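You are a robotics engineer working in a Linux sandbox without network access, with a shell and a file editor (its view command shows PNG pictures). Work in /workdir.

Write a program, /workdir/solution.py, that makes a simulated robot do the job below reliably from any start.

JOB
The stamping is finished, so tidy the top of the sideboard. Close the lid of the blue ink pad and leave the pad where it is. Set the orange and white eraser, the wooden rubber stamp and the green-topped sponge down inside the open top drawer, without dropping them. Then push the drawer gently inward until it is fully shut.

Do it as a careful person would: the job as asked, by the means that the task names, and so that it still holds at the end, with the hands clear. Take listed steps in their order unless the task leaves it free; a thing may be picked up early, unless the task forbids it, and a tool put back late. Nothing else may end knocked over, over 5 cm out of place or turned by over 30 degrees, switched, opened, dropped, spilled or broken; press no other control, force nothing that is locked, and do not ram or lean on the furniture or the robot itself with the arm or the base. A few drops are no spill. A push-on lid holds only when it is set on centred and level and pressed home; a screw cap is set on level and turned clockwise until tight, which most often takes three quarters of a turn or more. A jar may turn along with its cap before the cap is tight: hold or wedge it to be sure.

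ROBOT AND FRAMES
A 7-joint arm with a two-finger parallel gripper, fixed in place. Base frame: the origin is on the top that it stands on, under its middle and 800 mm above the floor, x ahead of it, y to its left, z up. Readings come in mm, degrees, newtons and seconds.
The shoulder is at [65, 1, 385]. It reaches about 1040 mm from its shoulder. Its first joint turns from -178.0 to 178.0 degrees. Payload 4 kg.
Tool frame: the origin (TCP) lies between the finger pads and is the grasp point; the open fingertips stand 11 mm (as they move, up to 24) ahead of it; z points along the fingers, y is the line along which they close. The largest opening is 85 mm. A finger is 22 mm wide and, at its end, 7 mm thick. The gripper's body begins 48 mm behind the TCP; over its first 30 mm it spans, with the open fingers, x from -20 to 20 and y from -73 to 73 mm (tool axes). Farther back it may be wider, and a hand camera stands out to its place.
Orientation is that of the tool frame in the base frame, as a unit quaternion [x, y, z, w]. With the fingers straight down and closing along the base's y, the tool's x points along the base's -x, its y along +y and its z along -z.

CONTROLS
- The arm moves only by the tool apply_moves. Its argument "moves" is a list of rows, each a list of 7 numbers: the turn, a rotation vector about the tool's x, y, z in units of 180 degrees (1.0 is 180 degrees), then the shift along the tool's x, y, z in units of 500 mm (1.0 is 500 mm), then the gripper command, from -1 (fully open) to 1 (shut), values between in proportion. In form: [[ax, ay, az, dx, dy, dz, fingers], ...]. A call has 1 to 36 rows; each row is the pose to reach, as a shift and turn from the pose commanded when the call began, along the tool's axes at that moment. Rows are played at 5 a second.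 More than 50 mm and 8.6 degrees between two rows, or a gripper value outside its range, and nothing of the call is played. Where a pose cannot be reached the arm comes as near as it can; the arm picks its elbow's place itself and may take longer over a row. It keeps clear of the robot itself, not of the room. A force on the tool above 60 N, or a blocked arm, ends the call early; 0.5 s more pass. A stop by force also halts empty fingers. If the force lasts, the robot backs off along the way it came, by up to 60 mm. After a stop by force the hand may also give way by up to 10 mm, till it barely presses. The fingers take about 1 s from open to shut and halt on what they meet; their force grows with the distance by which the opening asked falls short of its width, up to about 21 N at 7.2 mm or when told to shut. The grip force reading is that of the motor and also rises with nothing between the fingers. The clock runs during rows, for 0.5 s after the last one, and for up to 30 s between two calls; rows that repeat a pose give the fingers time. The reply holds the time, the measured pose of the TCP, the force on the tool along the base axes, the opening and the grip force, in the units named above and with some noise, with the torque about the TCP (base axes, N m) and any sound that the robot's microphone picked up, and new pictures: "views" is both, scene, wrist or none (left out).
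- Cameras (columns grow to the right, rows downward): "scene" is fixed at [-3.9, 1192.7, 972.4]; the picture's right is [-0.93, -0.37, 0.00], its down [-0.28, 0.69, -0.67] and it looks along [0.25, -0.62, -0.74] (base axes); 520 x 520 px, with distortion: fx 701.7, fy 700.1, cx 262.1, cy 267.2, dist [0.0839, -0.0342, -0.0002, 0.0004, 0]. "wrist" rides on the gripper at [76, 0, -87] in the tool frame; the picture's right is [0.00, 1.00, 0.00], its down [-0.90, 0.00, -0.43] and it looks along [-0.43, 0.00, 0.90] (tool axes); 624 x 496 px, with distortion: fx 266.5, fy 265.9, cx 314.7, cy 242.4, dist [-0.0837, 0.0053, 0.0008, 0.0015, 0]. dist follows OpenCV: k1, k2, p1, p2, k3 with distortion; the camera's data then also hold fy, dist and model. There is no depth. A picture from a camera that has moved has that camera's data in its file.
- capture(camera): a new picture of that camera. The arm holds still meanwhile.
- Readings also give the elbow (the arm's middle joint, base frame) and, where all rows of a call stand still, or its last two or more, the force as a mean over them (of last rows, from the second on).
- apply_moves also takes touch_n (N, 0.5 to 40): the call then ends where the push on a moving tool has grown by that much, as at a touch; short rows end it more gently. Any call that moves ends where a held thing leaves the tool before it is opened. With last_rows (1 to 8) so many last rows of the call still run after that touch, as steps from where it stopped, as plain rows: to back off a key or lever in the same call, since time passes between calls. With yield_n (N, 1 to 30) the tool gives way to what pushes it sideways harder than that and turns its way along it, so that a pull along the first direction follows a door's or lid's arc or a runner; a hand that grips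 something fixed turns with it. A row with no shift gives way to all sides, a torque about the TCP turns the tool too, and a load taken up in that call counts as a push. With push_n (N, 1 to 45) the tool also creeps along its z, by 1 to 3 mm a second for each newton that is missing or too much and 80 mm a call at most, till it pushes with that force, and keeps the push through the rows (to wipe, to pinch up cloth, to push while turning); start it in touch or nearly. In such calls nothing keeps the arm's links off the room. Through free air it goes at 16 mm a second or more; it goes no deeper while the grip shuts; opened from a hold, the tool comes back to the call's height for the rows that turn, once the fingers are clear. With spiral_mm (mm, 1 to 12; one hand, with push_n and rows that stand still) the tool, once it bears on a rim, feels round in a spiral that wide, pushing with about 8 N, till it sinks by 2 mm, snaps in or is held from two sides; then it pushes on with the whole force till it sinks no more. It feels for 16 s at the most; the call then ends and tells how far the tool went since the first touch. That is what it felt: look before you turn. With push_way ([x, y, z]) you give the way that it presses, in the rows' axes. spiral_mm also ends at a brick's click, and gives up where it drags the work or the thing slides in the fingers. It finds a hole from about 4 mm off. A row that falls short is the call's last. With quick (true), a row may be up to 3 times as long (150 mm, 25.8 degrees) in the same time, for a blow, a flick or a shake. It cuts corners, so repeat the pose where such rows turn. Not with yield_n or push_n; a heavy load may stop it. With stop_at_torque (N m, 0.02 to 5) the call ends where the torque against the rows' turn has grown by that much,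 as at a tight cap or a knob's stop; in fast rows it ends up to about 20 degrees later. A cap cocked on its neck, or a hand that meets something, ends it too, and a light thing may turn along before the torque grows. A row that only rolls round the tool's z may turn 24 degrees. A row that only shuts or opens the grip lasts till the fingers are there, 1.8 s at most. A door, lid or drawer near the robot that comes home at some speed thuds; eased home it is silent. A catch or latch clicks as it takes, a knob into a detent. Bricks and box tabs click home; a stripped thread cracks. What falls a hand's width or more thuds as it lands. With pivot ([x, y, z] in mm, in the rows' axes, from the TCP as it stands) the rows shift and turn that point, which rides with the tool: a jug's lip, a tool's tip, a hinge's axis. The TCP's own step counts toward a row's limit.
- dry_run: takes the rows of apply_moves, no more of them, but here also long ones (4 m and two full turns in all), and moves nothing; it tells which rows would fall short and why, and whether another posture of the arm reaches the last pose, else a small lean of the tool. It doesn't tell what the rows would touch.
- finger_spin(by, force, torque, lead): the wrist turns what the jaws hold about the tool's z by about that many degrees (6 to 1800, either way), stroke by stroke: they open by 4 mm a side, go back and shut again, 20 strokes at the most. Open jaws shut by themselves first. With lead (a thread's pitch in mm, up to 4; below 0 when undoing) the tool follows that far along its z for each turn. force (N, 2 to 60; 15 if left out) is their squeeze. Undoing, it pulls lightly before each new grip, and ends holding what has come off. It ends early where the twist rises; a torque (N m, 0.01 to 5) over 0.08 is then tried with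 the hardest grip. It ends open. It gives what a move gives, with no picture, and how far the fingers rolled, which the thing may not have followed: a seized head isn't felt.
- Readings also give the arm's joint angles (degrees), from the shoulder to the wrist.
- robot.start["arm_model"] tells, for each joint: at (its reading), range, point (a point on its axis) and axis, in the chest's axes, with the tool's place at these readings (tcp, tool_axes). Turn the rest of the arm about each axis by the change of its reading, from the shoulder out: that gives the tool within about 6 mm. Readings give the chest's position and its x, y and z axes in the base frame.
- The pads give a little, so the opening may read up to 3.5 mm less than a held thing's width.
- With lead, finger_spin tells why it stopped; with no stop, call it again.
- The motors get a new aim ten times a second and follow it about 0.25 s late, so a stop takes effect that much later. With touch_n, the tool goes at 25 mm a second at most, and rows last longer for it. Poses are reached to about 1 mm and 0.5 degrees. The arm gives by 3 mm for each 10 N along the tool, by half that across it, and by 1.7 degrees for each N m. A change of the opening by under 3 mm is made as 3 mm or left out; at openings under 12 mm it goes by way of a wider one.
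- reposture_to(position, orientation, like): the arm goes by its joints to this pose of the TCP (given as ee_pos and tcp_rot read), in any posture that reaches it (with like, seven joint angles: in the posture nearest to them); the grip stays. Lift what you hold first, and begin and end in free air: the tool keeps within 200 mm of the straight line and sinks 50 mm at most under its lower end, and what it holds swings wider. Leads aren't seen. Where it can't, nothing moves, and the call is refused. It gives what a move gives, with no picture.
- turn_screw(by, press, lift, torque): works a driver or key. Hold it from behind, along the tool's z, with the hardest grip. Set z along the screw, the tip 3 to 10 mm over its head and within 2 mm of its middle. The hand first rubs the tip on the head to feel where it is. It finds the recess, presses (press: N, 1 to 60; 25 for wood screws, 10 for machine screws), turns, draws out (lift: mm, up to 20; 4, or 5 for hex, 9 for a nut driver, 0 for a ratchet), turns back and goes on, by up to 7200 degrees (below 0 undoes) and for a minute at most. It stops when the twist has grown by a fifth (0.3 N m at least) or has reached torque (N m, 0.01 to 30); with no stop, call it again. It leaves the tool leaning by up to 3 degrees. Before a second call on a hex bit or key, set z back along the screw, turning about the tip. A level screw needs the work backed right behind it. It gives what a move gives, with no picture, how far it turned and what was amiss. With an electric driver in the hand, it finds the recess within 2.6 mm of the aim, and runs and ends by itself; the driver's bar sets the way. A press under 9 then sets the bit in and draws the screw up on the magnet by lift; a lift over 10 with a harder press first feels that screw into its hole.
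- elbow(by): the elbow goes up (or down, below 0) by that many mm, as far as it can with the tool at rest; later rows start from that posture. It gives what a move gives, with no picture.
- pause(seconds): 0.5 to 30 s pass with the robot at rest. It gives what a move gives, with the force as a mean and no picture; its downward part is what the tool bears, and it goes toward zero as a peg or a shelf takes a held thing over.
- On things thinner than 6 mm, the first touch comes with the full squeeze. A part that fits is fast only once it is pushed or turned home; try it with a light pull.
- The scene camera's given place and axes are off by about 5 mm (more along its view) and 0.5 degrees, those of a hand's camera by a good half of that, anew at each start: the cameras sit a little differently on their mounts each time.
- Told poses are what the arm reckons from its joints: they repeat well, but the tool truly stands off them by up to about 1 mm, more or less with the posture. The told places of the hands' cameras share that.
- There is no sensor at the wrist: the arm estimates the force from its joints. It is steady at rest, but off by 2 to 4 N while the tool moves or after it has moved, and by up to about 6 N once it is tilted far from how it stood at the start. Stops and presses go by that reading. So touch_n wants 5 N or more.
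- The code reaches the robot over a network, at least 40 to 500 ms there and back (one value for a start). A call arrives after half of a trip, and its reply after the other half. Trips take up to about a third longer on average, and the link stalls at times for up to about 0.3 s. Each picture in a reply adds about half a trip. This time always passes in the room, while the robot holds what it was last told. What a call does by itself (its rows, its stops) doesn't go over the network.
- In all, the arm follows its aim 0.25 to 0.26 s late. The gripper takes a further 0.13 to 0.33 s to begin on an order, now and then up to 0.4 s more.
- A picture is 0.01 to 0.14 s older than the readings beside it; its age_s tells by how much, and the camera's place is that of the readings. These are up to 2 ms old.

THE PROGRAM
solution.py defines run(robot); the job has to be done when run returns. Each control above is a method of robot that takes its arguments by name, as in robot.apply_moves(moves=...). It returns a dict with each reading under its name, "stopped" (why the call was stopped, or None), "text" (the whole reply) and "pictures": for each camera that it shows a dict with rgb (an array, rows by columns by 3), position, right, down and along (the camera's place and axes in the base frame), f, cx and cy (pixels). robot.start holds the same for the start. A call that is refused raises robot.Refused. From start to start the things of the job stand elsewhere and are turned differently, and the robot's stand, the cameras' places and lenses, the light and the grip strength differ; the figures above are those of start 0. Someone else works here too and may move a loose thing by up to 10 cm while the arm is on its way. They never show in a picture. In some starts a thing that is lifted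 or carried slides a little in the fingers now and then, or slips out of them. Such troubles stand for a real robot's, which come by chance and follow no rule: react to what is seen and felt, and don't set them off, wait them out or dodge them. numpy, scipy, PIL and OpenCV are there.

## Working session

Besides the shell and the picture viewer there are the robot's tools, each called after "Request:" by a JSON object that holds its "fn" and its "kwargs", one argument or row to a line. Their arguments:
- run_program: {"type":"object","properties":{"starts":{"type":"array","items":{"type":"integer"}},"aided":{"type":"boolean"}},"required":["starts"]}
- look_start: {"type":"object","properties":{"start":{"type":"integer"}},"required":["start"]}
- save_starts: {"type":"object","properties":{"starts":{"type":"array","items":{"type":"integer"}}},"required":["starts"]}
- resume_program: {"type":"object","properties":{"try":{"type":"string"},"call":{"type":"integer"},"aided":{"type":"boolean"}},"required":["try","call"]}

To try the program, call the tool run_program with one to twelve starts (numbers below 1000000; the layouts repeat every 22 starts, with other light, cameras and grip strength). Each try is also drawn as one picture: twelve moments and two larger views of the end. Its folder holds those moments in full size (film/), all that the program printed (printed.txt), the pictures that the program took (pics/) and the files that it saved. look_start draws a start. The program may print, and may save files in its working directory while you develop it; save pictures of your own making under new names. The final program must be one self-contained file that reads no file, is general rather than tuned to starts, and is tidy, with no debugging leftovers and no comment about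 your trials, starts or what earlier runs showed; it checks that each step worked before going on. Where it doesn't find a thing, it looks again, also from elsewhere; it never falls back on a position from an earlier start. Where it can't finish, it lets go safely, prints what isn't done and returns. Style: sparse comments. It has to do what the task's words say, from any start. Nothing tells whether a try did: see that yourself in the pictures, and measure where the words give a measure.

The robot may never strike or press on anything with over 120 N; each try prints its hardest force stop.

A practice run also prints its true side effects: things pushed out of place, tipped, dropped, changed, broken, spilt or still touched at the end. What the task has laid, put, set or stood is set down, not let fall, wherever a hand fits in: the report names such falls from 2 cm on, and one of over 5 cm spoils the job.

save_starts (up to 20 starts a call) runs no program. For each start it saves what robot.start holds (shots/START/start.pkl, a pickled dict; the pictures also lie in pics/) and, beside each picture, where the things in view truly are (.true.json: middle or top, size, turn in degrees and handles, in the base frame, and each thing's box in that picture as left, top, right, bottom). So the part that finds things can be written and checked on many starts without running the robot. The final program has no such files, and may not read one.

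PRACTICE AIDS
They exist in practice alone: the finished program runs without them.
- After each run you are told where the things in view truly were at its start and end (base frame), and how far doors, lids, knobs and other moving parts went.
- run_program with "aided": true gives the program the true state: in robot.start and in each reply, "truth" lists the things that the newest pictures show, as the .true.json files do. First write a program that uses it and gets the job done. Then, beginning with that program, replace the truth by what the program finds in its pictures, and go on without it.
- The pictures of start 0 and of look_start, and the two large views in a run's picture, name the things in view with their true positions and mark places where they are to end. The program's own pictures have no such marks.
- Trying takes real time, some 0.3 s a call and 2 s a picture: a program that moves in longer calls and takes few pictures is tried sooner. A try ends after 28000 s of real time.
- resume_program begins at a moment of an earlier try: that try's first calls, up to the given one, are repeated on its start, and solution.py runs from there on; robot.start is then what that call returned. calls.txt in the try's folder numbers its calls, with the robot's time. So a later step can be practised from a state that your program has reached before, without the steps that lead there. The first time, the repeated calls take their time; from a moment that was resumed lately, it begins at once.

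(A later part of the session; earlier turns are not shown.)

```bash
cd /workdir; cat src/a_head.py src/e_arm.py
```

```text
"""Tidy the sideboard: shut the ink pad, set three things down in the drawer, shut the drawer.

Lengths are in mm, angles in degrees. A tool pose is (x, y, z, yaw, pitch, roll): with pitch and
roll at zero the fingers point down and the tool's x (the camera's side) points along yaw.
"""
import functools
import itertools

import cv2
import numpy as np
from scipy.spatial.transform import Rotation

UP = np.array([0.0, 0.0, 1.0])
FULL_OPENING = 85.0
ROOM_FLOOR = -800.0
FAR = 3000.0

# The sideboard, in its own frame: x along the front edge of the top, from the drawer's middle,
# y outward from that edge. The drawer's y values count from the outer face of its front.
TOP_DEPTH, TOP_THICKNESS = 417.0, 25.0
SHUT_FACE = -10.0
FRONT_HALF, FRONT_THICKNESS, FRONT_TOP = 228.0, 18.0, -27.0
INSIDE_HALF, INSIDE_FRONT, INSIDE_BACK = 185.0, -30.0, -349.0
DRAWER_RIM, DRAWER_FLOOR, RAIL_TOP = -122.0, -224.0, -80.0

PAD_SIZE = (110.0, 72.0, 12.0)
HINGE_HEIGHT, LID_THICKNESS = 8.0, 7.0
CUP_RADIUS, CUP_HEIGHT = 39.0, 93.0
SCALE_SIZE = (170.0, 220.0, 18.0)


class Setback(Exception):
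    """A step did not go as planned."""


def wrap(angle):
    return (angle + 180.0) % 360.0 - 180.0


def heading(vector):
    return np.degrees(np.arctan2(vector[1], vector[0]))


def turn(axis, angle):
    c, s = np.cos(np.radians(angle)), np.sin(np.radians(angle))
    return np.array({"x": [[1, 0, 0], [0, c, -s], [0, s, c]],
                     "y": [[c, 0, s], [0, 1, 0], [-s, 0, c]],
                     "z": [[c, -s, 0], [s, c, 0], [0, 0, 1]]}[axis])


def tool_axes(poses):
    angles = np.asarray(poses, float)[..., 3:] * (1, -1, 1) + (0, 0, 180)
    return Rotation.from_euler("ZYX", angles.reshape(-1, 3), degrees=True).as_matrix().reshape(*angles.shape, 3)


def block(x, y, z):
    return np.array(list(itertools.product(x, y, z)), float)


def drum(radius, heights, sides=12):
    angles = np.linspace(0, 2 * np.pi, sides, endpoint=False)
    return np.array([(radius * np.cos(a), radius * np.sin(a), z) for z in heights for a in angles])


def lattice(xs, ys, z):
    x, y = np.meshgrid(xs, ys)
    return np.dstack([x, y, np.full(x.shape, z)])


def ball(radius, height):
    return np.concatenate([drum(radius * np.cos(a), [height + radius * np.sin(a)], 16)
                           for a in np.radians(np.arange(-75, 76, 25))])


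def rounded(length, width, heights, cut):
    x, y = length / 2, width / 2
    return np.r_[block((-x, x), (cut - y, y - cut), heights), block((cut - x, x - cut), (-y, y), heights)]


class Frame:
    """An upright frame: an origin and a turn about the vertical."""

    def __init__(self, x, y, yaw, z=0.0):
        self.origin, self.yaw, self.axes = np.array([x, y, z], float), yaw, turn("z", yaw)

    def world(self, points):
        return np.asarray(points, float) @ self.axes.T + self.origin

    def local(self, points):
        return (np.asarray(points, float) - self.origin) @ self.axes


class Solid:
    """An upright box in a frame, grown sideways by a radius."""

    def __init__(self, frame, low, high, radius=0.0):
        self.frame, self.low, self.high, self.radius = frame, np.array(low, float), np.array(high, float), radius

    def distance(self, points):
        local = self.frame.local(points)
        x, y, z = np.moveaxis(np.maximum(self.low - local, local - self.high), -1, 0)
        side = corner_distance(x, y) - self.radius
        return corner_distance(side, z)


def corner_distance(a, b):
    return np.where((a > 0) & (b > 0), np.hypot(a, b), np.maximum(a, b))


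def post(frame, x, y, top, radius=0.0):
    """A solid that reaches all the way down, so that what clears it can also come down from above."""
    return Solid(frame, (x[0], y[0], -FAR), (x[-1], y[-1], top), radius)


def fingertip(opening):
    """How far the fingertips stand ahead of the TCP."""
    return np.sqrt(57.5 ** 2 - (opening / 2 - 5.5) ** 2) - 33.0


def knuckle_reach(opening):
    return max(63.0 + 7.0 * opening / FULL_OPENING, opening / 2 + 30.0)


def finger_parts(opening):
    """Convex parts of the fingers and the palm in the tool frame."""
    half, tip, knuckle = opening / 2, fingertip(opening), knuckle_reach(opening)
    outline = [(half, tip - 37), (half + 9, tip - 35), (half + 31, tip - 48), (knuckle, -68),
               (knuckle, -92), (8, -80)]
    finger = [block((-11, 11), (half, half + 7.5), (tip - 38, tip)),
              np.array([(x, y, z) for x in (-19, 19) for y, z in outline])]
    return finger + [part * (1, -1, 1) for part in finger] + [block((-20, 20), (-38, 38), (-85, -52))]




# ---------------------------------------------------------------- the arm

class Arm:
    def __init__(self, robot):
        self.robot, self.asked = robot, FULL_OPENING
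        self.read(robot.start)

    def read(self, reply):
        self.axes = Rotation.from_quat(reply["tcp_rot"]).as_matrix()
        yaw, pitch, roll = Rotation.from_matrix(self.axes).as_euler("ZYX", degrees=True)
        self.pose = np.r_[reply["ee_pos"], yaw, -pitch, wrap(roll - 180)]
        wound = azimuth(self.pose) + reply["joint angles"][6]
        self.pose[3] = wound + wrap(yaw - wound)
        self.opening, self.grip = reply["opening"], reply["gripper_force"]
        self.elbow, self.heard = np.array(reply["elbow"]), reply.get("heard") or ""
        self.force = np.array(reply["ft_force"])  # dev
        return reply.get("stopped")

    def rows(self, path):
        turns = Rotation.from_matrix(self.axes.T @ tool_axes(path)).as_rotvec() / np.pi
        for before, after in zip(turns, turns[1:]):
            if np.linalg.norm(after - before) > 1:
                after *= 1 - 2 / np.linalg.norm(after)
        shifts = (path[:, :3] - self.pose[:3]) @ self.axes / 500
        return np.c_[turns, shifts, np.full(len(path), 1 - 2 * self.asked / FULL_OPENING)].tolist()

    def can(self, poses):
        path = between([self.pose, *poses], 60, 20)
        path = path[np.unique(np.linspace(0, len(path) - 1, 36).round().astype(int))]
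        text = self.robot.dry_run(moves=self.rows(path))["text"]
        if "fall short" in text: print("DRY", self.pose.round(), poses[-1].round(), len(poses), text[:160])  # dev
        return "fall short" not in text

    def move(self, poses, step=35.0, touch=None, smooth=False, wall=None):
        """Goes through the poses, resting at each unless smooth. Returns why it was stopped, or None.

        The elbow can swing out as the hand turns, so beside a wall it is checked the oftener the nearer it is.
        """
        poses = [self.pose, *poses]
        path = between(poses if smooth else np.repeat(poses, 2, axis=0)[1:], step, 7)
        options = {"touch_n": touch} if touch else {}
        while len(path):
            count = int(np.clip((wall.distance(self.elbow) - 70) / 28, 2, 36)) if wall else 36
            stopped = self.read(self.robot.apply_moves(moves=self.rows(path[:count]), **options))
            if stopped:
                return stopped
            path = path[count:]
            if wall:
                self.closest = min(getattr(self, "closest", 999), wall.distance(self.elbow))  # dev
                self.raise_elbow()
        return None

    def go(self, poses, step=35.0, **options):
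        stopped = self.move(poses, step, **options)
        if stopped:
            raise Setback(stopped)
        if np.linalg.norm(self.pose[:3] - poses[-1][:3]) > 8:
            raise Setback("the arm fell short of its goal")

    def fingers(self, opening):
        self.asked = opening
        self.read(self.robot.apply_moves(moves=[[0] * 6 + [1 - 2 * opening / FULL_OPENING]] * 3))

    def wait(self, seconds):
        self.read(self.robot.pause(seconds=seconds))

    def raise_elbow(self):
        """Brings the elbow back over the line from shoulder to wrist, where it is far from the wall."""
        line = carried(self.pose, np.array([[0, 0, -WRIST]]))[0] - SHOULDER
        side = np.cross(UP, line)
        if abs((self.elbow - SHOULDER) @ side) > 45 * np.linalg.norm(side):
            self.read(self.robot.elbow(by=200))
```

```bash
cd /workdir; cat src/f_job.py
```

```text
# ---------------------------------------------------------------- the job

HOVER, CARRY_GAP = 150.0, 45.0
ATTEMPTS = 5


class Job:
    def __init__(self, robot):
        self.robot, self.arm = robot, Arm(robot)
        self.white, self.shift = white_point(robot.start["pictures"]["wrist"]["rgb"]), np.zeros(3)
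        self.board = self.pad = self.held = self.source = self.lost_at = None
        self.targets = []
        self.things, self.stowed = {}, {}
        self.cups, self.scale, self.contents, self.flat = [], [], [], []

    # ---- looking

    def shot(self):
        return self.robot.capture(camera="wrist")["pictures"]["wrist"], self.arm.pose, self.arm.opening

    def view(self, shot=None, zoom=1.0):
        picture, pose, opening = shot or self.shot()
        hidden = [carried(pose, part) for part in finger_parts(opening)] + ROBOT_OUTLINE
        return View(picture, self.white, self.shift, hidden, zoom)

    def top_solids(self, without=None):
        loose = [thing for name, thing in {**self.things, "pad": self.pad}.items() if thing and name != without]
        return [*ROBOT, self.board.wall(), *self.scale, *itertools.chain(*self.cups, *(thing.solids() for thing in loose))]

    def drawer_solids(self):
        return [*self.board.solids(), *self.contents, *itertools.chain(*(thing.solids() for thing in self.stowed.values()))]

    def solids(self):
        return self.top_solids() + self.drawer_solids()

    def note(self, views):
        """Takes in what the views show of the top."""
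        for name in THINGS:
            if name not in self.stowed and not (name in self.things and follow(self.things[name], views)):
                found = find_thing(name, views, 0, self.board.on_top)
                if found:
                    self.things[name] = found
        for cup in find_cups(views, self.board):
            if all(np.linalg.norm(cup[0].frame.origin - known[0].frame.origin) > 15 for known in self.cups):
                if len(views) == 1: print("new cup", cup[0].frame.origin.round())  # dev
                self.cups.append(cup)

    def look_over(self, point, height):
        self.arm.fingers(FULL_OPENING)
        self.travel(plan_vantages(point, height, self.solids())[:6])
        return self.view()

    def search(self, found):
        """Looks over the top from one place after another, until found(view) gives something."""
        base = self.board.frame.local((0, 0, 0))[0]
        for ahead, y in itertools.product((400, 580, 260, 740), (-90, -310)):
            try:
                result = found(self.look_over(self.board.frame.world((base - np.sign(base) * ahead, y, 0)), 230))
            except Setback:
                continue
            if result:
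                return result
        return None

    def away(self, x, y, z, pitch, turned=0):
        """A pose over the sideboard with the camera facing away from the robot; x counts away from it too."""
        side = -np.sign(self.board.frame.local((0, 0, 0))[0])
        yaw = self.board.frame.yaw + 90 + side * (turned - 90)
        return unwound(np.r_[self.board.frame.world((side * x, y, z)), yaw, pitch, 0])

    def drawer_candidates(self):
        scene = self.robot.start["pictures"]["scene"]
        yield from find_sideboards(View(scene, white_point(scene["rgb"]), zoom=0.5))[:3]
        home = at_height(self.arm.pose, 360)
        for twist in (120, 40, -40, -120):
            self.arm.go([at_height(self.arm.pose, 360), np.r_[home[:3], azimuth(home) + twist, 0, 0]])
            yield from find_sideboards(self.view(zoom=0.5))[:1]

    def find_drawer(self):
        """Goes over each place where the drawer seems to be, until the hand's camera confirms one."""
        for self.board in self.drawer_candidates():
            try:
                self.travel([self.away(-60, 90, 230, 15)], 230)
            except Setback:
                continue
            shot = self.shot()
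            self.white = white_point(shot[0]["rgb"])
            view, rough = self.view(shot, 0.7), self.board.frame
            starts = [(*rough.world((x, 0, 0))[:2], rough.yaw, 200) for x in (0, -60, 60)]
            self.board, quality = fit_sideboard([view], starts, (20, 20, 4, 20))
            if quality > 0.5 and self.board.setting(view) > 0.4 and self.board.on_top((0, 0, 0)):
                return shot
        raise Setback("the open drawer was not found")

    def shots_of_top(self):
        base, shots = -abs(self.board.frame.local((0, 0, 0))[0]), []
        for ahead, pitch in ((540, 15), (370, 0)):
            self.travel([self.away(base + ahead, -170, 300, pitch)])
            shots.append(self.shot())
        return shots

    def survey(self):
        self.arm.fingers(FULL_OPENING)
        shots = [self.find_drawer()]
        self.travel([self.away(40, 90, 230, 15, turned) for turned in (165, 140, -140)])
        shots += [self.shot(), *self.shots_of_top()]
        tools = [(picture["position"] - tool_axes(pose) @ CAMERA, tool_axes(pose)) for picture, pose, _ in shots]
        self.shift = mount_shift([View(picture, self.white) for picture, _, _ in shots], tools)
        views = [self.view(shot) for shot in shots]
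        places = [fit_sideboard([view], [self.board.place], (10, 6, 2, 8))[0].place for view in views[:2]]
        self.board = Sideboard(*np.mean(places, axis=0))
        self.contents, self.flat = find_contents(views[0], self.board)
        self.scale = find_scale(views, self.board)
        self.pad = find_pad(views, self.board.on_top)
        self.note(views)

    # ---- moving

    def travel(self, goals, lowest=HOVER):
        """Goes to the first of the goals that a clear way leads to, and returns its number."""
        points, allowed, step = hand_points(self.arm.asked), None, 40
        if self.held:
            points = np.r_[hand_points(self.held.width), self.held.load]
            allowed, step = self.over_furniture, 25
        hubs = self.board.frame.world(block((-200, -100, 0, 100), (-200, -70, 60), (0,)))
        for number, goal in enumerate(goals):
            routes = plan_routes(self.arm.pose, goal, points, self.solids(), lowest, hubs, allowed)
            for route in itertools.islice(routes, 5):
                if self.arm.can(route):
                    self.arm.go(route, step, wall=self.board.wall())
                    return number
        raise Setback("no clear way was found")

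    def over_furniture(self, pose):
        point = self.held.thing_frame(pose, 0).origin
        return self.board.on_top(point, 5) or self.board.in_drawer(point)

    def rise(self, height=HOVER):
        if self.arm.pose[2] < height - 5:
            self.arm.move([at_height(self.arm.pose, height)], 25)

    def feel_down(self, pose, early):
        """Goes down until it meets something at most early mm above the pose. Tells whether it did."""
        for _ in range(5):
            before = self.arm.pose[2]
            if not self.arm.move([raised(pose, -10)], 2.0, touch=5):
                return False
            self.check_hold()
            above = self.arm.pose[2] - pose[2]
            if above < 3 or before - self.arm.pose[2] < 2:
                return above < early
        return False

    # ---- the lid

    def refit_pad(self, view):
        """The pad as a view shows it, whether or not it is still in its place, or None."""
        self.note([view])
        x, y, _ = self.pad.frame.origin
        pad, quality = fit_pad([view], [(x, y, self.pad.frame.yaw, angle) for angle in (2, 30, 70, 105)], (6, 6, 6, 10))
        print("pad", round(pad.angle), round(quality, 2), (pad.frame.origin - self.pad.frame.origin)[:2].round(1))  # dev
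        inked = find_pad([view], self.board.on_top)
        if inked and np.linalg.norm(inked.frame.origin - pad.frame.origin) > 10:
            return inked
        return pad if quality > 0.5 else inked

    def look_at_pad(self):
        """Looks from above the hinge, from where both sides of the lid are seen."""
        return self.refit_pad(self.look_over(self.pad.frame.world(self.pad.hinge + (0, -25, 0)), 190))

    def close_lid(self):
        known = self.pad
        self.pad = self.pad and self.look_at_pad()
        if not self.pad:
            self.pad = known
            self.pad = self.search(lambda view: find_pad([view], self.board.on_top)) or known
            self.pad = self.pad and (self.look_at_pad() or self.pad)
        if not self.pad:
            raise Setback("the ink pad was not found")
        paths = plan_lid_pushes(self.pad, self.top_solids("pad"))[:8]
        self.arm.fingers(0)
        path = paths[self.travel([at_height(path[0], HOVER) for path in paths])]
        seen = self.refit_pad(self.view())
        if seen and np.abs(seen.frame.world(seen.hinge) - self.pad.frame.world(self.pad.hinge)).max() > 12:
            self.pad = seen
            raise Setback("the ink pad has moved")
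        self.arm.go([raised(path[0], 25)], 25)
        self.arm.go([path[0]], 5, touch=10)
        self.arm.go(list(path[1:-1]), 6, smooth=True)
        pressed = self.feel_down(path[-1], 3)
        print("lid", pressed, round(self.arm.pose[2] - path[-1][2], 1))  # dev
        self.rise()
        seen = self.look_at_pad()
        self.pad = seen or self.pad
        if not pressed or seen and seen.angle > 12:
            raise Setback("the lid is not shut")
        self.pad.angle = 0

    # ---- the three things

    def drawer_area(self):
        return (35 - INSIDE_HALF, INSIDE_HALF - 35), (20, self.board.face + INSIDE_FRONT - 20), DRAWER_FLOOR

    def spots(self, grasp, kept):
        return plan_spots(grasp, self.board.frame, self.drawer_area(), self.drawer_solids(), kept, self.flat)

    def room_for_sponge(self):
        """The sponge comes last and is the hardest to fit in, so its place is kept free."""
        rest = THINGS["sponge"][2][0]
        options = [(*self.spots(grasp, ()), grasp) for grasp in (Grasp(rest, *rest.grips[0], pitch) for pitch in PITCHES[:3])]
        poses, _, grasp = max(options, key=lambda option: option[1] - option[2].cost)
        return room_for(grasp, poses[0]) if poses else []

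    def plan(self, thing):
        """Grasps that also let the thing be set down in the drawer, the best first, each with its spots there."""
        grasps = plan_grasps(thing, self.top_solids(thing.name))
        last = thing.name == "sponge" or "sponge" in self.stowed
        for kept in ([],) if last else (self.room_for_sponge(), []):
            tried, plans = {}, []
            for grasp, merit in grasps:
                if plans and max(plan[0] for plan in plans) > merit + 11:
                    break
                key = tuple(grasp.local.round())
                if key not in tried and sum(other[4] == key[4] for other in tried) < (5 if thing.name == "stamp" else 2):
                    tried[key] = self.spots(grasp, kept)
                spots, room = tried.get(key, ([], 0))
                plans += [(merit + room, grasp, spots)] if spots else []
            if plans:
                return [plan[1:] for plan in sorted(plans, key=lambda plan: -plan[0])]
        return []

    def look_round(self):
        """Takes in the top afresh, forgetting cups that are no longer where they were."""
        self.arm.fingers(FULL_OPENING)
        views = [self.view(shot) for shot in self.shots_of_top()]
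        self.cups = []
        self.note(views)

    def search_for(self, name):
        def found(view):
            self.note([view])
            return self.things.get(name)

        return self.things.get(name) or self.search(found)

    def approach(self, name):
        """Brings the open fingers just over the thing, looking on the way. Returns the grasp and its spots."""
        doubted = False
        for _ in range(6):
            thing = self.search_for(name)
            if not thing:
                raise Setback(f"the {name} was not found")
            plans = self.plan(thing)[:6]
            if not plans:
                self.look_round()
                raise Setback(f"there is no room to take the {name} and set it down")
            self.arm.fingers(FULL_OPENING)
            grasp, spots = plans[self.travel([at_height(grasp.pickup(thing.frame), HOVER) for grasp, _ in plans])]
            view = self.view()
            thing = self.things[name] = follow(thing, [view])
            if not thing:
                del self.things[name]
            self.note([view])
            if not thing:
                print(name, "not there")  # dev
                continue
            pose = grasp.pickup(thing.frame)
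            if clearance(carried(pose, hand_points(grasp.opening)), self.top_solids(name)) < LEAST_GAP / 2:
                print(name, "tight")  # dev
                continue
            self.arm.fingers(grasp.opening)
            self.arm.go([at_height(pose, HOVER), raised(pose, thing.rest.size[2] - grasp.point[2] + 45)], 25)
            near = follow(thing, [self.view()])
            print(name, "q %.2f" % thing.quality, near and "%.2f %s" % (near.quality, (near.frame.origin - thing.frame.origin)[:2].round(1)), "p", grasp.local[4], "sk", grasp.skew, "w", round(grasp.width))  # dev
            if near or doubted:
                self.things[name] = near or thing
                return grasp, spots
            doubted = True
            self.rise()
        raise Setback(f"the {name} could not be approached")

    def holding(self):
        if self.held.rest.firm:
            return self.held.width - 9 < self.arm.opening < self.held.width + 5
        return self.arm.grip > 2

    def check_hold(self):
        if self.held and not self.holding():
            raise Setback("the grip is empty")

    def take(self, name):
        grasp, spots = self.approach(name)
        pose = grasp.pickup(self.things[name].frame)
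        self.arm.go([at_height(pose, self.arm.pose[2]), pose], 5, touch=10)
        self.arm.fingers(grasp.squeeze)
        print(name, "grip", self.arm.opening, self.arm.grip)  # dev
        self.held, self.source, self.targets = grasp, pose, list(spots)
        if not self.holding():
            self.release()
            raise Setback(f"the {name} is not in the grip")
        del self.things[name]
        self.arm.go([raised(pose, CARRY_GAP)], 10)
        self.check_hold()

    def release(self):
        self.arm.fingers(min(max(self.held.release, self.arm.opening + 14), FULL_OPENING))
        self.held = None
        self.arm.move([raised(self.arm.pose, 40)], 8)
        self.rise(110)

    def set_down(self, poses):
        """Sets the held thing down by one of these poses, which is then used up. Returns the thing's frame."""
        height = self.held.local[2] + CARRY_GAP
        pose = poses.pop(self.travel([at_height(pose, height) for pose in poses], height))
        self.check_hold()
        self.arm.go([raised(pose, 35)], 10, touch=15)
        self.check_hold()
        if not self.feel_down(pose, 25):
            raise Setback("it did not come to rest where the floor should be")
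        print("down", self.board.frame.local(pose[:3])[:2].round(), round(wrap(pose[3] - self.board.frame.yaw)), round(self.arm.pose[2] - pose[2], 1), self.arm.opening, self.arm.grip)  # dev
        frame = self.held.thing_frame(self.arm.pose, pose[2] - self.held.local[2])
        self.release()
        return frame

    def see_in_drawer(self, name):
        """Looks into the drawer, from up to three places, and tells whether the thing lies there."""
        for x, y in ((-30, 90), (-30, 190), (80, 60)):
            view = self.look_over(self.board.frame.world((x, y, 0)), 130)
            found = name in self.stowed and follow(self.stowed[name], [view])
            found = found or find_thing(name, [view], DRAWER_FLOOR, self.board.in_drawer)
            if found:
                self.stowed[name] = found
                print(name, "in drawer", self.board.frame.local(found.frame.origin)[:2].round(), round(found.quality, 2))  # dev
                return True
        return False

    def stow(self, name):
        if self.lost_at is not None:
            place, self.lost_at = self.lost_at, None
            self.note([self.look_over(place, 200)])
        if not self.held and name not in self.things and self.see_in_drawer(name):
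            return
        if not self.held:
            self.take(name)
        rest = self.held.rest
        if not self.targets:
            self.things[name] = Thing(name, rest, self.set_down([self.source]))
            raise Setback(f"there is no place for the {name} as it is held")
        self.stowed[name] = Thing(name, rest, self.set_down(self.targets))
        if not self.see_in_drawer(name):
            felt = self.stowed.pop(name)
            if self.search_for(name):
                raise Setback(f"the {name} is still on the top")
            self.stowed[name] = felt

    # ---- the drawer

    def pushed_to(self, pose=None):
        return self.board.frame.local(carried(self.arm.pose if pose is None else pose, np.array([PUSHER]))[0])[1]

    def push_home(self, path):
        """Pushes slowly to the end stop, and harder only while the catch has not been heard."""
        for part, step in ((path[1:-1][:2], 4), (path[3:-1], 8)):
            stopped = len(part) and self.arm.move(list(part), step, smooth=True)
            if stopped:
                raise Setback(stopped)
        for force in (12, 17, 22):
            stopped = self.arm.move([path[-1]], 1.5, touch=force)
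            print("drawer", bool(stopped), round(self.pushed_to(), 1), self.arm.heard, self.arm.force)  # dev
            if "click" in self.arm.heard:
                break
        if not stopped or self.pushed_to() > SHUT_FACE + 10:
            raise Setback("the drawer did not come home")

    def shut_drawer(self):
        self.arm.fingers(0)
        paths = list(plan_drawer_push(self.board))
        path = paths[self.travel([at_height(path[0], 90) for path in paths], 90)]
        self.arm.go([path[0]], 20)
        try:
            self.push_home(path)
        finally:
            self.board.face = np.clip(self.pushed_to(), SHUT_FACE, self.board.face)
            behind = [pose for pose in path if self.pushed_to(pose) > self.board.face + 40]
            back = behind[-1] if behind else path[0]
            self.arm.move([back, at_height(back, 120)], 20)

    # ---- setbacks

    def recover(self):
        """Notes whether the thing is still in the fingers, and gets clear."""
        self.arm.wait(0.5)
        if self.held and not self.holding():
            self.held, self.lost_at = None, self.arm.pose[:3]
        self.arm.raise_elbow()
        self.rise(self.held.local[2] + CARRY_GAP if self.held else HOVER)

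    def let_go(self):
        """Puts back what is still held, or failing that lowers it until it rests on something."""
        try:
            self.set_down([self.source])
        except (Setback, self.robot.Refused):
            self.recover()
            if self.held and self.arm.move([at_height(self.arm.pose, DRAWER_FLOOR)], 4, touch=6):
                self.release()

    def attempt(self, step, *arguments):
        """Tries a step until it works. Returns what stood in its way, or None."""
        for _ in range(ATTEMPTS):
            try:
                return step(*arguments)
            except (Setback, self.robot.Refused) as setback:
                trouble = str(setback)
                print("SETBACK", step.__name__, *arguments, trouble[:200], self.arm.pose.round(), self.arm.opening)  # dev
            self.recover()
        if self.held:
            self.let_go()
        return trouble


def run(robot):
    job = Job(robot)
    trouble = job.attempt(job.survey)
    if trouble:
        print(f"Nothing is done: {trouble}.")
        return
    print("survey", job.board.frame.origin[:2].round(), round(job.board.frame.yaw, 1), round(job.board.face), len(job.things), len(job.cups), job.shift.round(1))  # dev
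    troubles = {"closing the lid": job.attempt(job.close_lid)}
    for name in THINGS:
        troubles[f"putting the {name} away"] = job.attempt(job.stow, name)
    troubles["shutting the drawer"] = "things are left on the top" if job.things else job.attempt(job.shut_drawer)
    print("elbow", round(job.arm.closest))  # dev
    for step, trouble in troubles.items():
        if trouble:
            print(f"Not done: {step} ({trouble}).")
```

```bash
cd /workdir; cat src/d_plan.py
```

```text
# ---------------------------------------------------------------- planning

BASE = Frame(0, 0, 0)
SHOULDER, UPPER_ARM, FOREARM, WRIST = np.array([60.0, 0.0, 385.0]), 421.0, 314.0, 311.0
CAMERA, PUSHER = np.array([76.0, 0.0, -86.7]), np.array([-11.0, 0.0, fingertip(0)])
ROBOT = [post(BASE, (-120, 120), (-120, 220), 100), post(BASE, (60,), (0,), 450, 55), post(BASE, (-75,), (180,), FAR, 35)]
ROBOT_OUTLINE = [block((-120, 120), (-120, 220), (58, 100)), drum(110, (0, 60)), drum(50, (100, 400)) + (60, 0, 0),
                 drum(40, (100, 400)) + (-75, 180, 0)]
PITCHES = (0, 12, -12, 22, -22, 32, -32)
LEAST_GAP = 4.0


def outline_points(corners, spacing=11.0):
    corners = np.array(corners, float)
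    steps = [np.linspace(a, b, int(np.linalg.norm(b - a) / spacing) + 1, endpoint=False)
             for a, b in zip(corners, corners[1:])]
    return np.concatenate(steps + [corners[-1:]])


@functools.lru_cache(maxsize=None)
def hand_points(opening):
    """Points on the skin of the hand and the wrist, in the tool frame."""
    half, tip = opening / 2, fingertip(opening)
    knuckle = knuckle_reach(opening)
    finger = outline_points([(11, half, tip), (11, half + 7.5, tip), (11, half + 7.5, tip - 33), (19, half + 9, tip - 35),
                             (19, half + 31, tip - 48), (19, knuckle, -68), (19, knuckle, -92)])
    palm = outline_points([(20, half, tip - 38), (20, 10, -50), (30, 10, -90)], 20)
    quarter = np.r_[finger, palm]
    return np.concatenate([quarter * (x, y, 1) for x in (1, -1) for y in (1, -1)] + [
        block((-55, -35), (-16, 16), (-125, -83)), block((45, 65, 95), (-15, 15), (-115, -82)),
        block((70,), (-45, 0, 45), (-170, -150)), block((40,), (-45, 45), (-170, -150)),
        drum(46, np.arange(-130, -270, -25), 10), drum(62, (-270, -315, -360), 10)])


def raised(pose, by):
    return pose + np.array([0, 0, by, 0, 0, 0])


def at_height(pose, height):
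    return raised(pose, height - pose[2])


def between(poses, step, turn_step):
    """Evenly spaced poses from each of these to the next, without the first."""
    path = []
    for a, b in zip(poses, poses[1:]):
        count = max(np.linalg.norm(b[:3] - a[:3]) / step, np.linalg.norm(b[3:] - a[3:]) / turn_step, 1)
        path += list(np.linspace(a, b, int(np.ceil(count)) + 1)[1:])


def carried(poses, points):
    """Points that ride with the tool, at each of the poses."""
    poses = np.asarray(poses, float)
    return points @ np.swapaxes(tool_axes(poses), -1, -2) + poses[..., None, :3]


def clearance(points, solids):
    return np.min([solid.distance(points).min(axis=-1) for solid in solids], axis=0)


def azimuth(poses):
    return np.degrees(np.arctan2(poses[..., 1] - SHOULDER[1], poses[..., 0] - SHOULDER[0]))


def unwound(poses):
    """The same poses, with the yaw that keeps the last joint nearest to its middle."""
    poses = np.array(poses, float)
    poses[..., 3] = azimuth(poses) + wrap(poses[..., 3] - azimuth(poses))
    return poses


def limits(poses):
    """How much the arm's stretch has to spare, and how far the last joint is wound."""
    poses = np.asarray(poses, float)
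    span = np.linalg.norm(carried(poses, np.array([[0, 0, -WRIST]]))[..., 0, :] - SHOULDER, axis=-1)
    return np.minimum(UPPER_ARM + FOREARM - 12 - span, span - 252), poses[..., 3] - azimuth(poses)


def reachable(path):
    spare, twist = limits(path)
    return spare.min() > -5 and np.abs(twist).max() < max(168, abs(twist[0]) + 3)


def strain(poses):
    """A cost for poses near the limits of the arm; beyond them it is huge."""
    spare, twist = limits(poses)
    twist = np.abs(wrap(twist))
    return 0.01 * twist + 0.1 * np.maximum(25 - spare, 0) + 100 * ((spare < 0) | (twist > 155))


def comfort(gap, enough):
    """A merit for a clearance: it grows quickly up to enough, then hardly; too little is ruled out."""
    return np.minimum(gap, enough) + 0.1 * np.minimum(gap, 3 * enough) - np.where(gap < LEAST_GAP, 100, 0)


def ranked(items, merits):
    return [items[k] for k in np.argsort(-np.asarray(merits), kind="stable") if merits[k] > -50]


class Grasp:
    """A pose of the tool in the frame of a thing, so that the thing stays level wherever it is taken.

    With a skew the fingers come at the thing a little askew and turn it as they shut.
    Foam is only pinched, since a full grip would fold it.
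    """

    def __init__(self, rest, point, yaw, width, pitch, skew=0):
        self.rest, self.point, self.width, self.skew = rest, np.array(point), width, skew
        self.opening = min(width + 22 + abs(skew) / 3, FULL_OPENING)
        self.release = min(width + 14, FULL_OPENING)
        self.squeeze = 0.0 if rest.firm else 0.72 * width
        axes = tool_axes((0, 0, 0, yaw, pitch, 0))
        tip = fingertip(self.squeeze or width)
        position = self.point - (tip - min(point[2], 23)) * axes[:, 2]
        lowest = position[2] + tip * axes[2, 2] - 11 * abs(axes[2, 0])
        position[2] += max((2.0 if rest.firm else 4.0) - lowest, 0)
        self.local = np.r_[position, yaw, pitch, 0]
        x, y, height = rest.size / (2, 2, 1)
        foot = outline_points([(x, y, 0), (-x, y, 0), (-x, -y, 0), (x, -y, 0), (x, y, 0)], 16)
        self.load = (np.r_[foot, drum(min(y, 17), (0.8 * height,), 8)] - position) @ axes
        self.cost = 0.15 * abs(pitch) + 0.25 * abs(point[0]) + 0.25 * abs(skew) + (4 if width > rest.size[1] + 5 else 0)

    def pickup(self, frame):
        turned = Frame(*frame.world(self.point)[:2], frame.yaw + self.skew, frame.origin[2])
        position = turned.world(self.local[:3] - self.point * (1, 1, 0))
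        return unwound(np.r_[position, self.local[3:] + (turned.yaw, 0, 0)])

    def thing_frame(self, pose, floor):
        yaw = pose[3] - self.local[3]
        return Frame(*(pose[:3] - turn("z", yaw) @ self.local[:3])[:2], yaw, floor)


def plan_grasps(thing, solids):
    """The ways to take a thing with their merits, the best first."""
    options = []
    for (point, yaw, width), flip, pitch in itertools.product(thing.rest.grips, (0, 180), PITCHES):
        for skew in (0, 20, -20) if width < 25 else (0,):
            grasp = Grasp(thing.rest, point, yaw + flip, width, pitch, skew)
            pose = grasp.pickup(thing.frame)
            gap = clearance(carried(pose, np.r_[hand_points(grasp.opening), hand_points(width)]), solids)
            effort = strain([raised(pose, by) for by in (0, 60, 120)]).max()
            options.append((grasp, comfort(gap, 14) - grasp.cost - effort))
    return ranked(options, [merit for _, merit in options])


def plan_spots(grasp, frame, area, solids, kept=(), shunned=()):
    """Tool poses that set the thing down in an area of a frame, the best first, and the best merit.

    The thing also stays out of the kept solids, and off the shunned ones if that comes cheap.
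    """
    hand = hand_points(grasp.release)
    (x0, x1), (y0, y1), floor = area

    def poses(places):
        x, y, yaw = np.moveaxis(np.asarray(places, float), -1, 0)
        position = frame.world(np.stack([x, y, 0 * x + floor + grasp.local[2]], axis=-1))
        return np.concatenate([position, np.stack([yaw + frame.yaw, 0 * x + grasp.local[4], 0 * x], axis=-1)], axis=-1)

    def merit(places):
        pose = poses(places)
        load = carried(pose, grasp.load)
        gap = np.minimum(clearance(carried(pose, hand), solids), clearance(load, [*solids, *kept]))
        overlap = np.clip(-clearance(load, shunned), 0, 20) if shunned else 0
        outside = np.any((places[..., :2] < (x0, y0)) | (places[..., :2] > (x1, y1)), axis=-1)
        return np.minimum(gap, 14) + 0.1 * np.minimum(gap, 40) - strain(pose) - 0.1 * overlap - 200 * outside, gap

    grid = block(np.linspace(x0, x1, 11), np.linspace(y0, y1, 6), range(0, 360, 30))
    starts = grid[np.argsort(-merit(grid)[0])[:5]]
    found = sorted((climb(lambda place: merit(place)[0], start, (12, 10, 12), 2) for start in starts), key=lambda f: -f[1])
    found = [(place, value) for place, value in found if merit(place)[1] >= LEAST_GAP and value > -50]
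    return [unwound(poses(place)) for place, _ in found], (found[0][1] if found else -np.inf)


def room_for(grasp, pose):
    """Solids round the thing and the lower part of the hand at a pose."""
    frame = Frame(*pose[:2], pose[3], pose[2] - grasp.local[2])
    points = frame.local(carried(pose, np.r_[hand_points(grasp.release), grasp.load]))
    layers = [(low, points[points[:, 2] < high]) for low, high in ((-50, 35), (35, 90))]
    return [Solid(frame, (*layer[:, :2].min(axis=0), low), (*layer[:, :2].max(axis=0), FAR), 4) for low, layer in layers]


def plan_routes(start, goal, points, solids, lowest, hubs, allowed=None):
    """Ways up, across and down to a goal, the lowest first; the hand may stop at a hub to turn."""
    ends = [at_height(start, 400), at_height(goal, 400)]
    wanted = min(24.0, clearance(carried(ends, points), solids).min() - 2)
    for height in np.arange(max(start[2], goal[2], lowest), 380, 25):
        first, last = at_height(start, height), at_height(goal, height)
        ways = [[first, last]]
        for hub in sorted(hubs, key=lambda hub: np.linalg.norm(hub - first[:3]) + np.linalg.norm(hub - last[:3])):
            before, after = np.r_[hub[:2], first[2:]], np.r_[hub[:2], last[2:]]
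            ways += [[first, before, last], [first, after, last], [first, before, after, last]]
        for way in ways:
            path = between(way, 25, 10)
            if reachable(path) and (allowed is None or all(map(allowed, path))):
                if clearance(carried(path, points), solids).min() >= wanted:
                    yield way + [goal]


def plan_lid_pushes(pad, solids):
    """Paths on which the shut fingertips push the lid over from behind, the best first."""
    radius = PAD_SIZE[1] - 12
    arc = [(radius * np.cos(a), HINGE_HEIGHT + radius * np.sin(a))
           for a in np.radians(np.linspace(min(pad.angle + 30, 90), 25, 6))]
    if pad.angle > 70:
        _, y, z = pad.frame.local(pad.on_lid((0, PAD_SIZE[1], LID_THICKNESS)))
        arc = [(min(y - pad.hinge[1] - 10, -10), min(z - 8, arc[0][1])), (-5, min(z - 8, arc[0][1]))] + arc[1:]
    arc.append((arc[-1][0], PAD_SIZE[2] + 3))
    tips = block((-11, 11), (-7.5, 7.5), (fingertip(0),))
    paths, costs = [], []
    for x, yaw, pitch in itertools.product((0, -20, 20, -38, 38), range(0, 360, 30), (0, 15, -15, 30, -30)):
        corners = tips @ tool_axes((0, 0, 0, yaw, pitch, 0)).T
        lead = np.array([corners[:, 0].mean(), corners[:, 1].max(), corners[:, 2].min()])
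        points = pad.frame.world([(x, pad.hinge[1] + y, z) for y, z in arc] - lead)
        path = np.c_[points, np.tile((pad.frame.yaw + yaw, pitch, 0), (len(arc), 1))]
        path[:, 3] = unwound(path[0])[3]
        paths.append(path)
        costs.append(0.1 * abs(x) + 0.15 * abs(pitch) + (1.5 if yaw % 90 else 0))
    checked = np.array(paths)[:, (0, len(arc) // 2, -1)]
    gaps = clearance(carried(checked, hand_points(0)), solids).min(axis=1)
    return ranked(paths, comfort(gaps, 18) - strain(checked).max(axis=1) - costs)


def plan_vantages(point, height, solids):
    """Poses at a height with the camera above a point, or as near to that as there is room for."""
    shifts = block((0, -40, 40, -90, 90), (0, -40, 40, -90, 90), (0,))
    angles = block(range(0, 360, 30), (10, 25), (0,))
    poses = np.array([np.r_[np.r_[point[:2], height] + shift, angle] for shift in shifts for angle in angles])
    poses[:, :2] -= (tool_axes(poses) @ CAMERA)[:, :2]
    gaps = clearance(carried(poses, hand_points(FULL_OPENING)), solids)
    offsets = np.repeat(np.linalg.norm(shifts, axis=1), len(angles))
    return ranked(unwound(poses), comfort(gaps - 15, 15) - 2 * strain(poses) - 0.12 * offsets)


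def plan_drawer_push(board):
    """Poses that carry the shut fingertips from before the open drawer's front to past its shut place.

    The hand leans outward, as it has to under the top's overhang, wherever the reach allows it.
    """
    toward_robot = np.sign(board.frame.local((0, 0, 0))[0])
    faces = np.r_[np.arange(board.face + 22, SHUT_FACE + 30, -30), SHUT_FACE - 25]
    for x in toward_robot * np.array([0, 50, 100, 150]):
        path = []
        for y in faces:
            options = np.array([np.r_[board.frame.world((x, y, FRONT_TOP - 38)), board.frame.yaw + 90, -lean, 0]
                                for lean in range(38, 11, -2)])
            options[:, :3] -= tool_axes(options) @ PUSHER
            path += list(options[strain(options) < 3][:1])
        if len(path) == len(faces) and path[-1][4] < -35:
            path = np.array(path)
            path[:, 3] = unwound(path[0])[3]
            yield path
```

```bash
cd /workdir; cat src/b_vision.py
```

```text
# ---------------------------------------------------------------- pictures

NEAREST = 20.0


def least(*values):
    return np.minimum.reduce(values)


def ramp(value, width):
    return np.clip(value / width, -1.0, 1.0)


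# Scores from -1 to 1, of a = log(red / green), b = log(green / blue) and the log brightness
# relative to the sideboard's wood.
COLOURS = {
    "wood": lambda a, b, _: ramp(least(a - 0.9 * b - 0.02, a - 0.05), 0.04),
    "beech": lambda a, b, v: ramp(least(b - 0.95 * a, b - 0.2, a - 0.14, a - 0.35 * b, 0.6 - a, (v + 1.2) / 8), 0.04),
    "orange": lambda a, b, v: ramp(np.maximum(least(a - 0.42, b - 0.28, (v + 1.3) / 4),
                                              least(np.exp(v) * np.expm1(a) - 0.45, a - b, b - 0.03, v - 0.25)), 0.05),
    "yellow": lambda a, b, _: ramp(least(b - 0.45, 0.35 * b - a, a + 0.1), 0.06),
    "green": lambda a, b, _: ramp(least(-a - 0.1, b - a - 0.3), 0.08),
    "felt": lambda a, b, _: ramp(least(-b - 0.27, a - 0.5 * b), 0.08),
    "blue": lambda a, b, _: ramp(-b - 0.25, 0.1),
    "black": lambda a, b, v: ramp(least(0.04 + 0.1 * np.clip(0.4 - v, 0, 1) - a - b, b + 0.3), 0.05),
    "white": lambda a, b, v: ramp(least(0.09 - np.hypot(a, b), (v - 0.15) / 4), 0.04),
    "glossy white": lambda a, b, v: ramp(least(0.12 - np.hypot(a, b), (v - 0.8) / 4), 0.04),
    "lining": lambda a, b, v: ramp(np.maximum(least(0.075 - np.hypot(a, b), v / 4), b - 0.6), 0.04),
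}


def log_colours(rgb):
    logs = np.log(cv2.GaussianBlur(rgb.astype(np.float32), (0, 0), 0.8) + 4.0)
    return logs[..., 0] - logs[..., 1], logs[..., 1] - logs[..., 2], logs[..., 1]


def white_point(rgb):
    """The colour cast, from the brightest of the nearly neutral pixels."""
    a, b, value = log_colours(rgb)
    neutral = (np.hypot(a - 0.04, b - 0.06) < 0.22) & (rgb.max(axis=2) < 250)
    if not neutral.any():
        return 0.0, 0.0
    bright = neutral & (value >= np.percentile(value[neutral], 92))
    return float(np.median(a[bright])), float(np.median(b[bright]))


def sample(image, pixels):
    pixels = np.asarray(pixels, np.float32)
    return cv2.remap(image, pixels[..., 0], pixels[..., 1], cv2.INTER_LINEAR)


class View:
    """A picture without distortion, with its camera and the pixels that show the room."""

    def __init__(self, picture, white, shift=(0.0, 0.0, 0.0), hidden=(), zoom=1.0):
        self.axes = np.array([picture[key] for key in ("right", "down", "along")], float)
        self.position = np.array(picture["position"], float) + np.asarray(shift) @ self.axes
        rgb = np.asarray(picture["rgb"])
        lens = np.array([[picture["f"], 0, picture["cx"]], [0, picture.get("fy", picture["f"]), picture["cy"]], [0, 0, 1]])
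        self.size = np.round(np.array(rgb.shape[1::-1]) * 1.2 * zoom).astype(int)
        self.focal, self.centre = picture["f"] * zoom, self.size / 2.0
        ideal = np.array([[self.focal, 0, self.centre[0]], [0, self.focal, self.centre[1]], [0, 0, 1]])
        lookup = cv2.initUndistortRectifyMap(lens, np.array(picture.get("dist", [0] * 5), float), None, ideal,
                                             tuple(self.size), cv2.CV_32FC1)
        if zoom < 1:
            rgb = cv2.GaussianBlur(rgb, (0, 0), 0.4 / zoom)
        self.rgb = cv2.remap(rgb, *lookup, cv2.INTER_LINEAR, borderMode=cv2.BORDER_REPLICATE)
        self.clear = cv2.remap(np.ones(rgb.shape[:2], np.uint8), *lookup, cv2.INTER_NEAREST)
        self.hide(hidden)
        a, b, value = log_colours(self.rgb)
        a, b = a - white[0], b - white[1]
        wood = (COLOURS["wood"](a, b, value) > 0.5) & (self.clear > 0)
        self.logs = a, b, value - np.median(value[wood] if wood.sum() > 200 else value)
        self.scores = {}

    def hide(self, parts):
        mask = np.zeros_like(self.clear)
        for points in parts:
            depth = (points - self.position) @ self.axes[2] - NEAREST
            ahead = depth > 0
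            share = depth[ahead, None, None] / (depth[ahead, None, None] - depth[None, ~ahead, None])
            cuts = points[ahead, None] * (1 - share) + points[None, ~ahead] * share
            if ahead.any():
                self.fill(mask, np.r_[points[ahead], cuts.reshape(-1, 3)], 1)
        self.clear[cv2.dilate(mask, np.ones((7, 7), np.uint8)) > 0] = 0

    def score(self, colour):
        if colour not in self.scores:
            self.scores[colour] = (COLOURS[colour](*self.logs) * self.clear).astype(np.float32)
        return self.scores[colour]

    def pixels(self, points):
        local = (points - self.position) @ self.axes.T
        return local[..., :2] / np.maximum(local[..., 2:], NEAREST) * self.focal + self.centre

    def point(self, pixels, height):
        """Where the rays through these pixels meet a level plane."""
        flat = (np.asarray(pixels, float) - self.centre) / self.focal
        rays = flat @ self.axes[:2] + self.axes[2]
        return self.position + rays * (height - self.position[2]) / np.minimum(rays[..., 2:], -1e-3)

    def flattened(self, grid):
        """The slopes of the log brightness over a grid of points, and which of the points are seen."""
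        pixels = self.pixels(grid)
        value = sample(self.logs[2], pixels)
        return cv2.Sobel(value, -1, 1, 0) / 8, cv2.Sobel(value, -1, 0, 1) / 8, sample(self.clear, pixels)

    def fill(self, canvas, points, value, corner=(0, 0)):
        outline = cv2.convexHull(np.round((self.pixels(points) - corner) * 8).astype(np.int32))
        cv2.fillConvexPoly(canvas, outline, value, cv2.LINE_8, 3)

    def match(self, parts):
        """Summed colour score under the parts, painted in their order, and the pixels seen of them."""
        pixels = self.pixels(np.concatenate([points for _, points in parts]))
        x0, y0 = np.maximum(pixels.min(axis=0), 0).astype(int)
        x1, y1 = np.minimum(pixels.max(axis=0) + 2, self.size).astype(int)
        if x1 <= x0 or y1 <= y0:
            return 0.0, 0.0
        colours = list(dict.fromkeys(colour for colour, _ in parts))
        labels = np.zeros((y1 - y0, x1 - x0), np.uint8)
        for colour, points in parts:
            self.fill(labels, points, colours.index(colour) + 1, (x0, y0))
        labels *= self.clear[y0:y1, x0:x1]
        scores = [self.score(colour)[y0:y1, x0:x1][labels == k + 1] for k, colour in enumerate(colours) if colour]
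        return float(sum(score.sum() for score in scores)), sum(len(score) for score in scores)

    def blobs(self, colour, height, least_area):
        """Middles of the patches of a colour on a level plane, largest first."""
        mask = cv2.morphologyEx((self.score(colour) > 0).astype(np.uint8), cv2.MORPH_OPEN, np.ones((3, 3), np.uint8))
        _, _, stats, middles = cv2.connectedComponentsWithStats(mask)
        points = self.point(middles[1:], height)
        areas = stats[1:, cv2.CC_STAT_AREA] * ((points - self.position) @ self.axes[2] / self.focal) ** 2
        return [points[k] for k in np.argsort(-areas) if areas[k] > least_area]


def climb(gain, start, steps, halvings):
    """Pattern search for a maximum."""
    best, steps = np.array(start, float), np.array(steps, float)
    value = gain(best)
    for _ in range(halvings + 1):
        for _ in range(12):
            before = value
            for step in np.diag(steps)[steps != 0]:
                for trial in (best + step, best - step):
                    result = gain(trial)
                    if result > value:
                        best, value = trial, result
                        break
            if value == before:
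                break
        steps = steps / 2
    return best, value


def fit(views, paint, starts, steps, halvings=4):
    """The parameters at which paint(parameters, view) suits the views best, and how well (1 is perfect)."""
    def gain(parameters):
        return sum(view.match(paint(parameters, view))[0] for view in views)

    rough = max((climb(gain, start, steps, 1) for start in starts), key=lambda found: found[1])[0]
    best, value = climb(gain, rough, np.array(steps) / 2, halvings - 1)
    return best, value / max(sum(view.match(paint(best, view))[1] for view in views), 60.0)


def far_first(parts, view):
    return sorted(parts, key=lambda part: -np.linalg.norm(part[1].mean(axis=0) - view.position))


def mount_shift(views, tools):
    """The hand camera's true offset along its own axes, from the edges of the open finger pads."""
    half = FULL_OPENING / 2 + 0.2
    near, far, end = 9.2, -12.8, 11.3
    edges = [((near, half + 0.6, 9), (near, half + 0.6, -23)), ((near, half + 7.3, 9), (near, half + 7.3, -23)),
             ((near, half + 2, end), (near, half + 6, end)), ((near - 3, half, end), (far + 3, half, end)),
             ((far, half, 8), (far, half, -11))]
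    lines = np.array([np.linspace(*edge, 10) * (1, side, 1) for edge in edges for side in (1, -1)])
    view, (position, axes) = views[0], tools[0]
    lines = lines @ axes.T + position
    along = view.pixels(lines[:, -1]) - view.pixels(lines[:, 0])
    normals = (along[:, ::-1] * (1, -1) / np.linalg.norm(along, axis=1, keepdims=True))[:, None]
    images = [cv2.GaussianBlur(np.log(v.rgb.astype(np.float32) + 10), (0, 0), 0.9) for v in views]

    def gain(shift):
        pixels = view.pixels(lines - shift @ view.axes)
        steps = [np.linalg.norm(sample(image, pixels + normals) - sample(image, pixels - normals), axis=-1)
                 for image in images]
        return np.sqrt(steps).mean()

    grid = block(range(-10, 11), range(-10, 11), range(-16, 17, 2))
    starts = grid[np.argsort([-gain(shift) for shift in grid])[:25]]
    return max((climb(gain, start, (0.5, 0.5, 1), 3) for start in starts), key=lambda found: found[1])[0]
```

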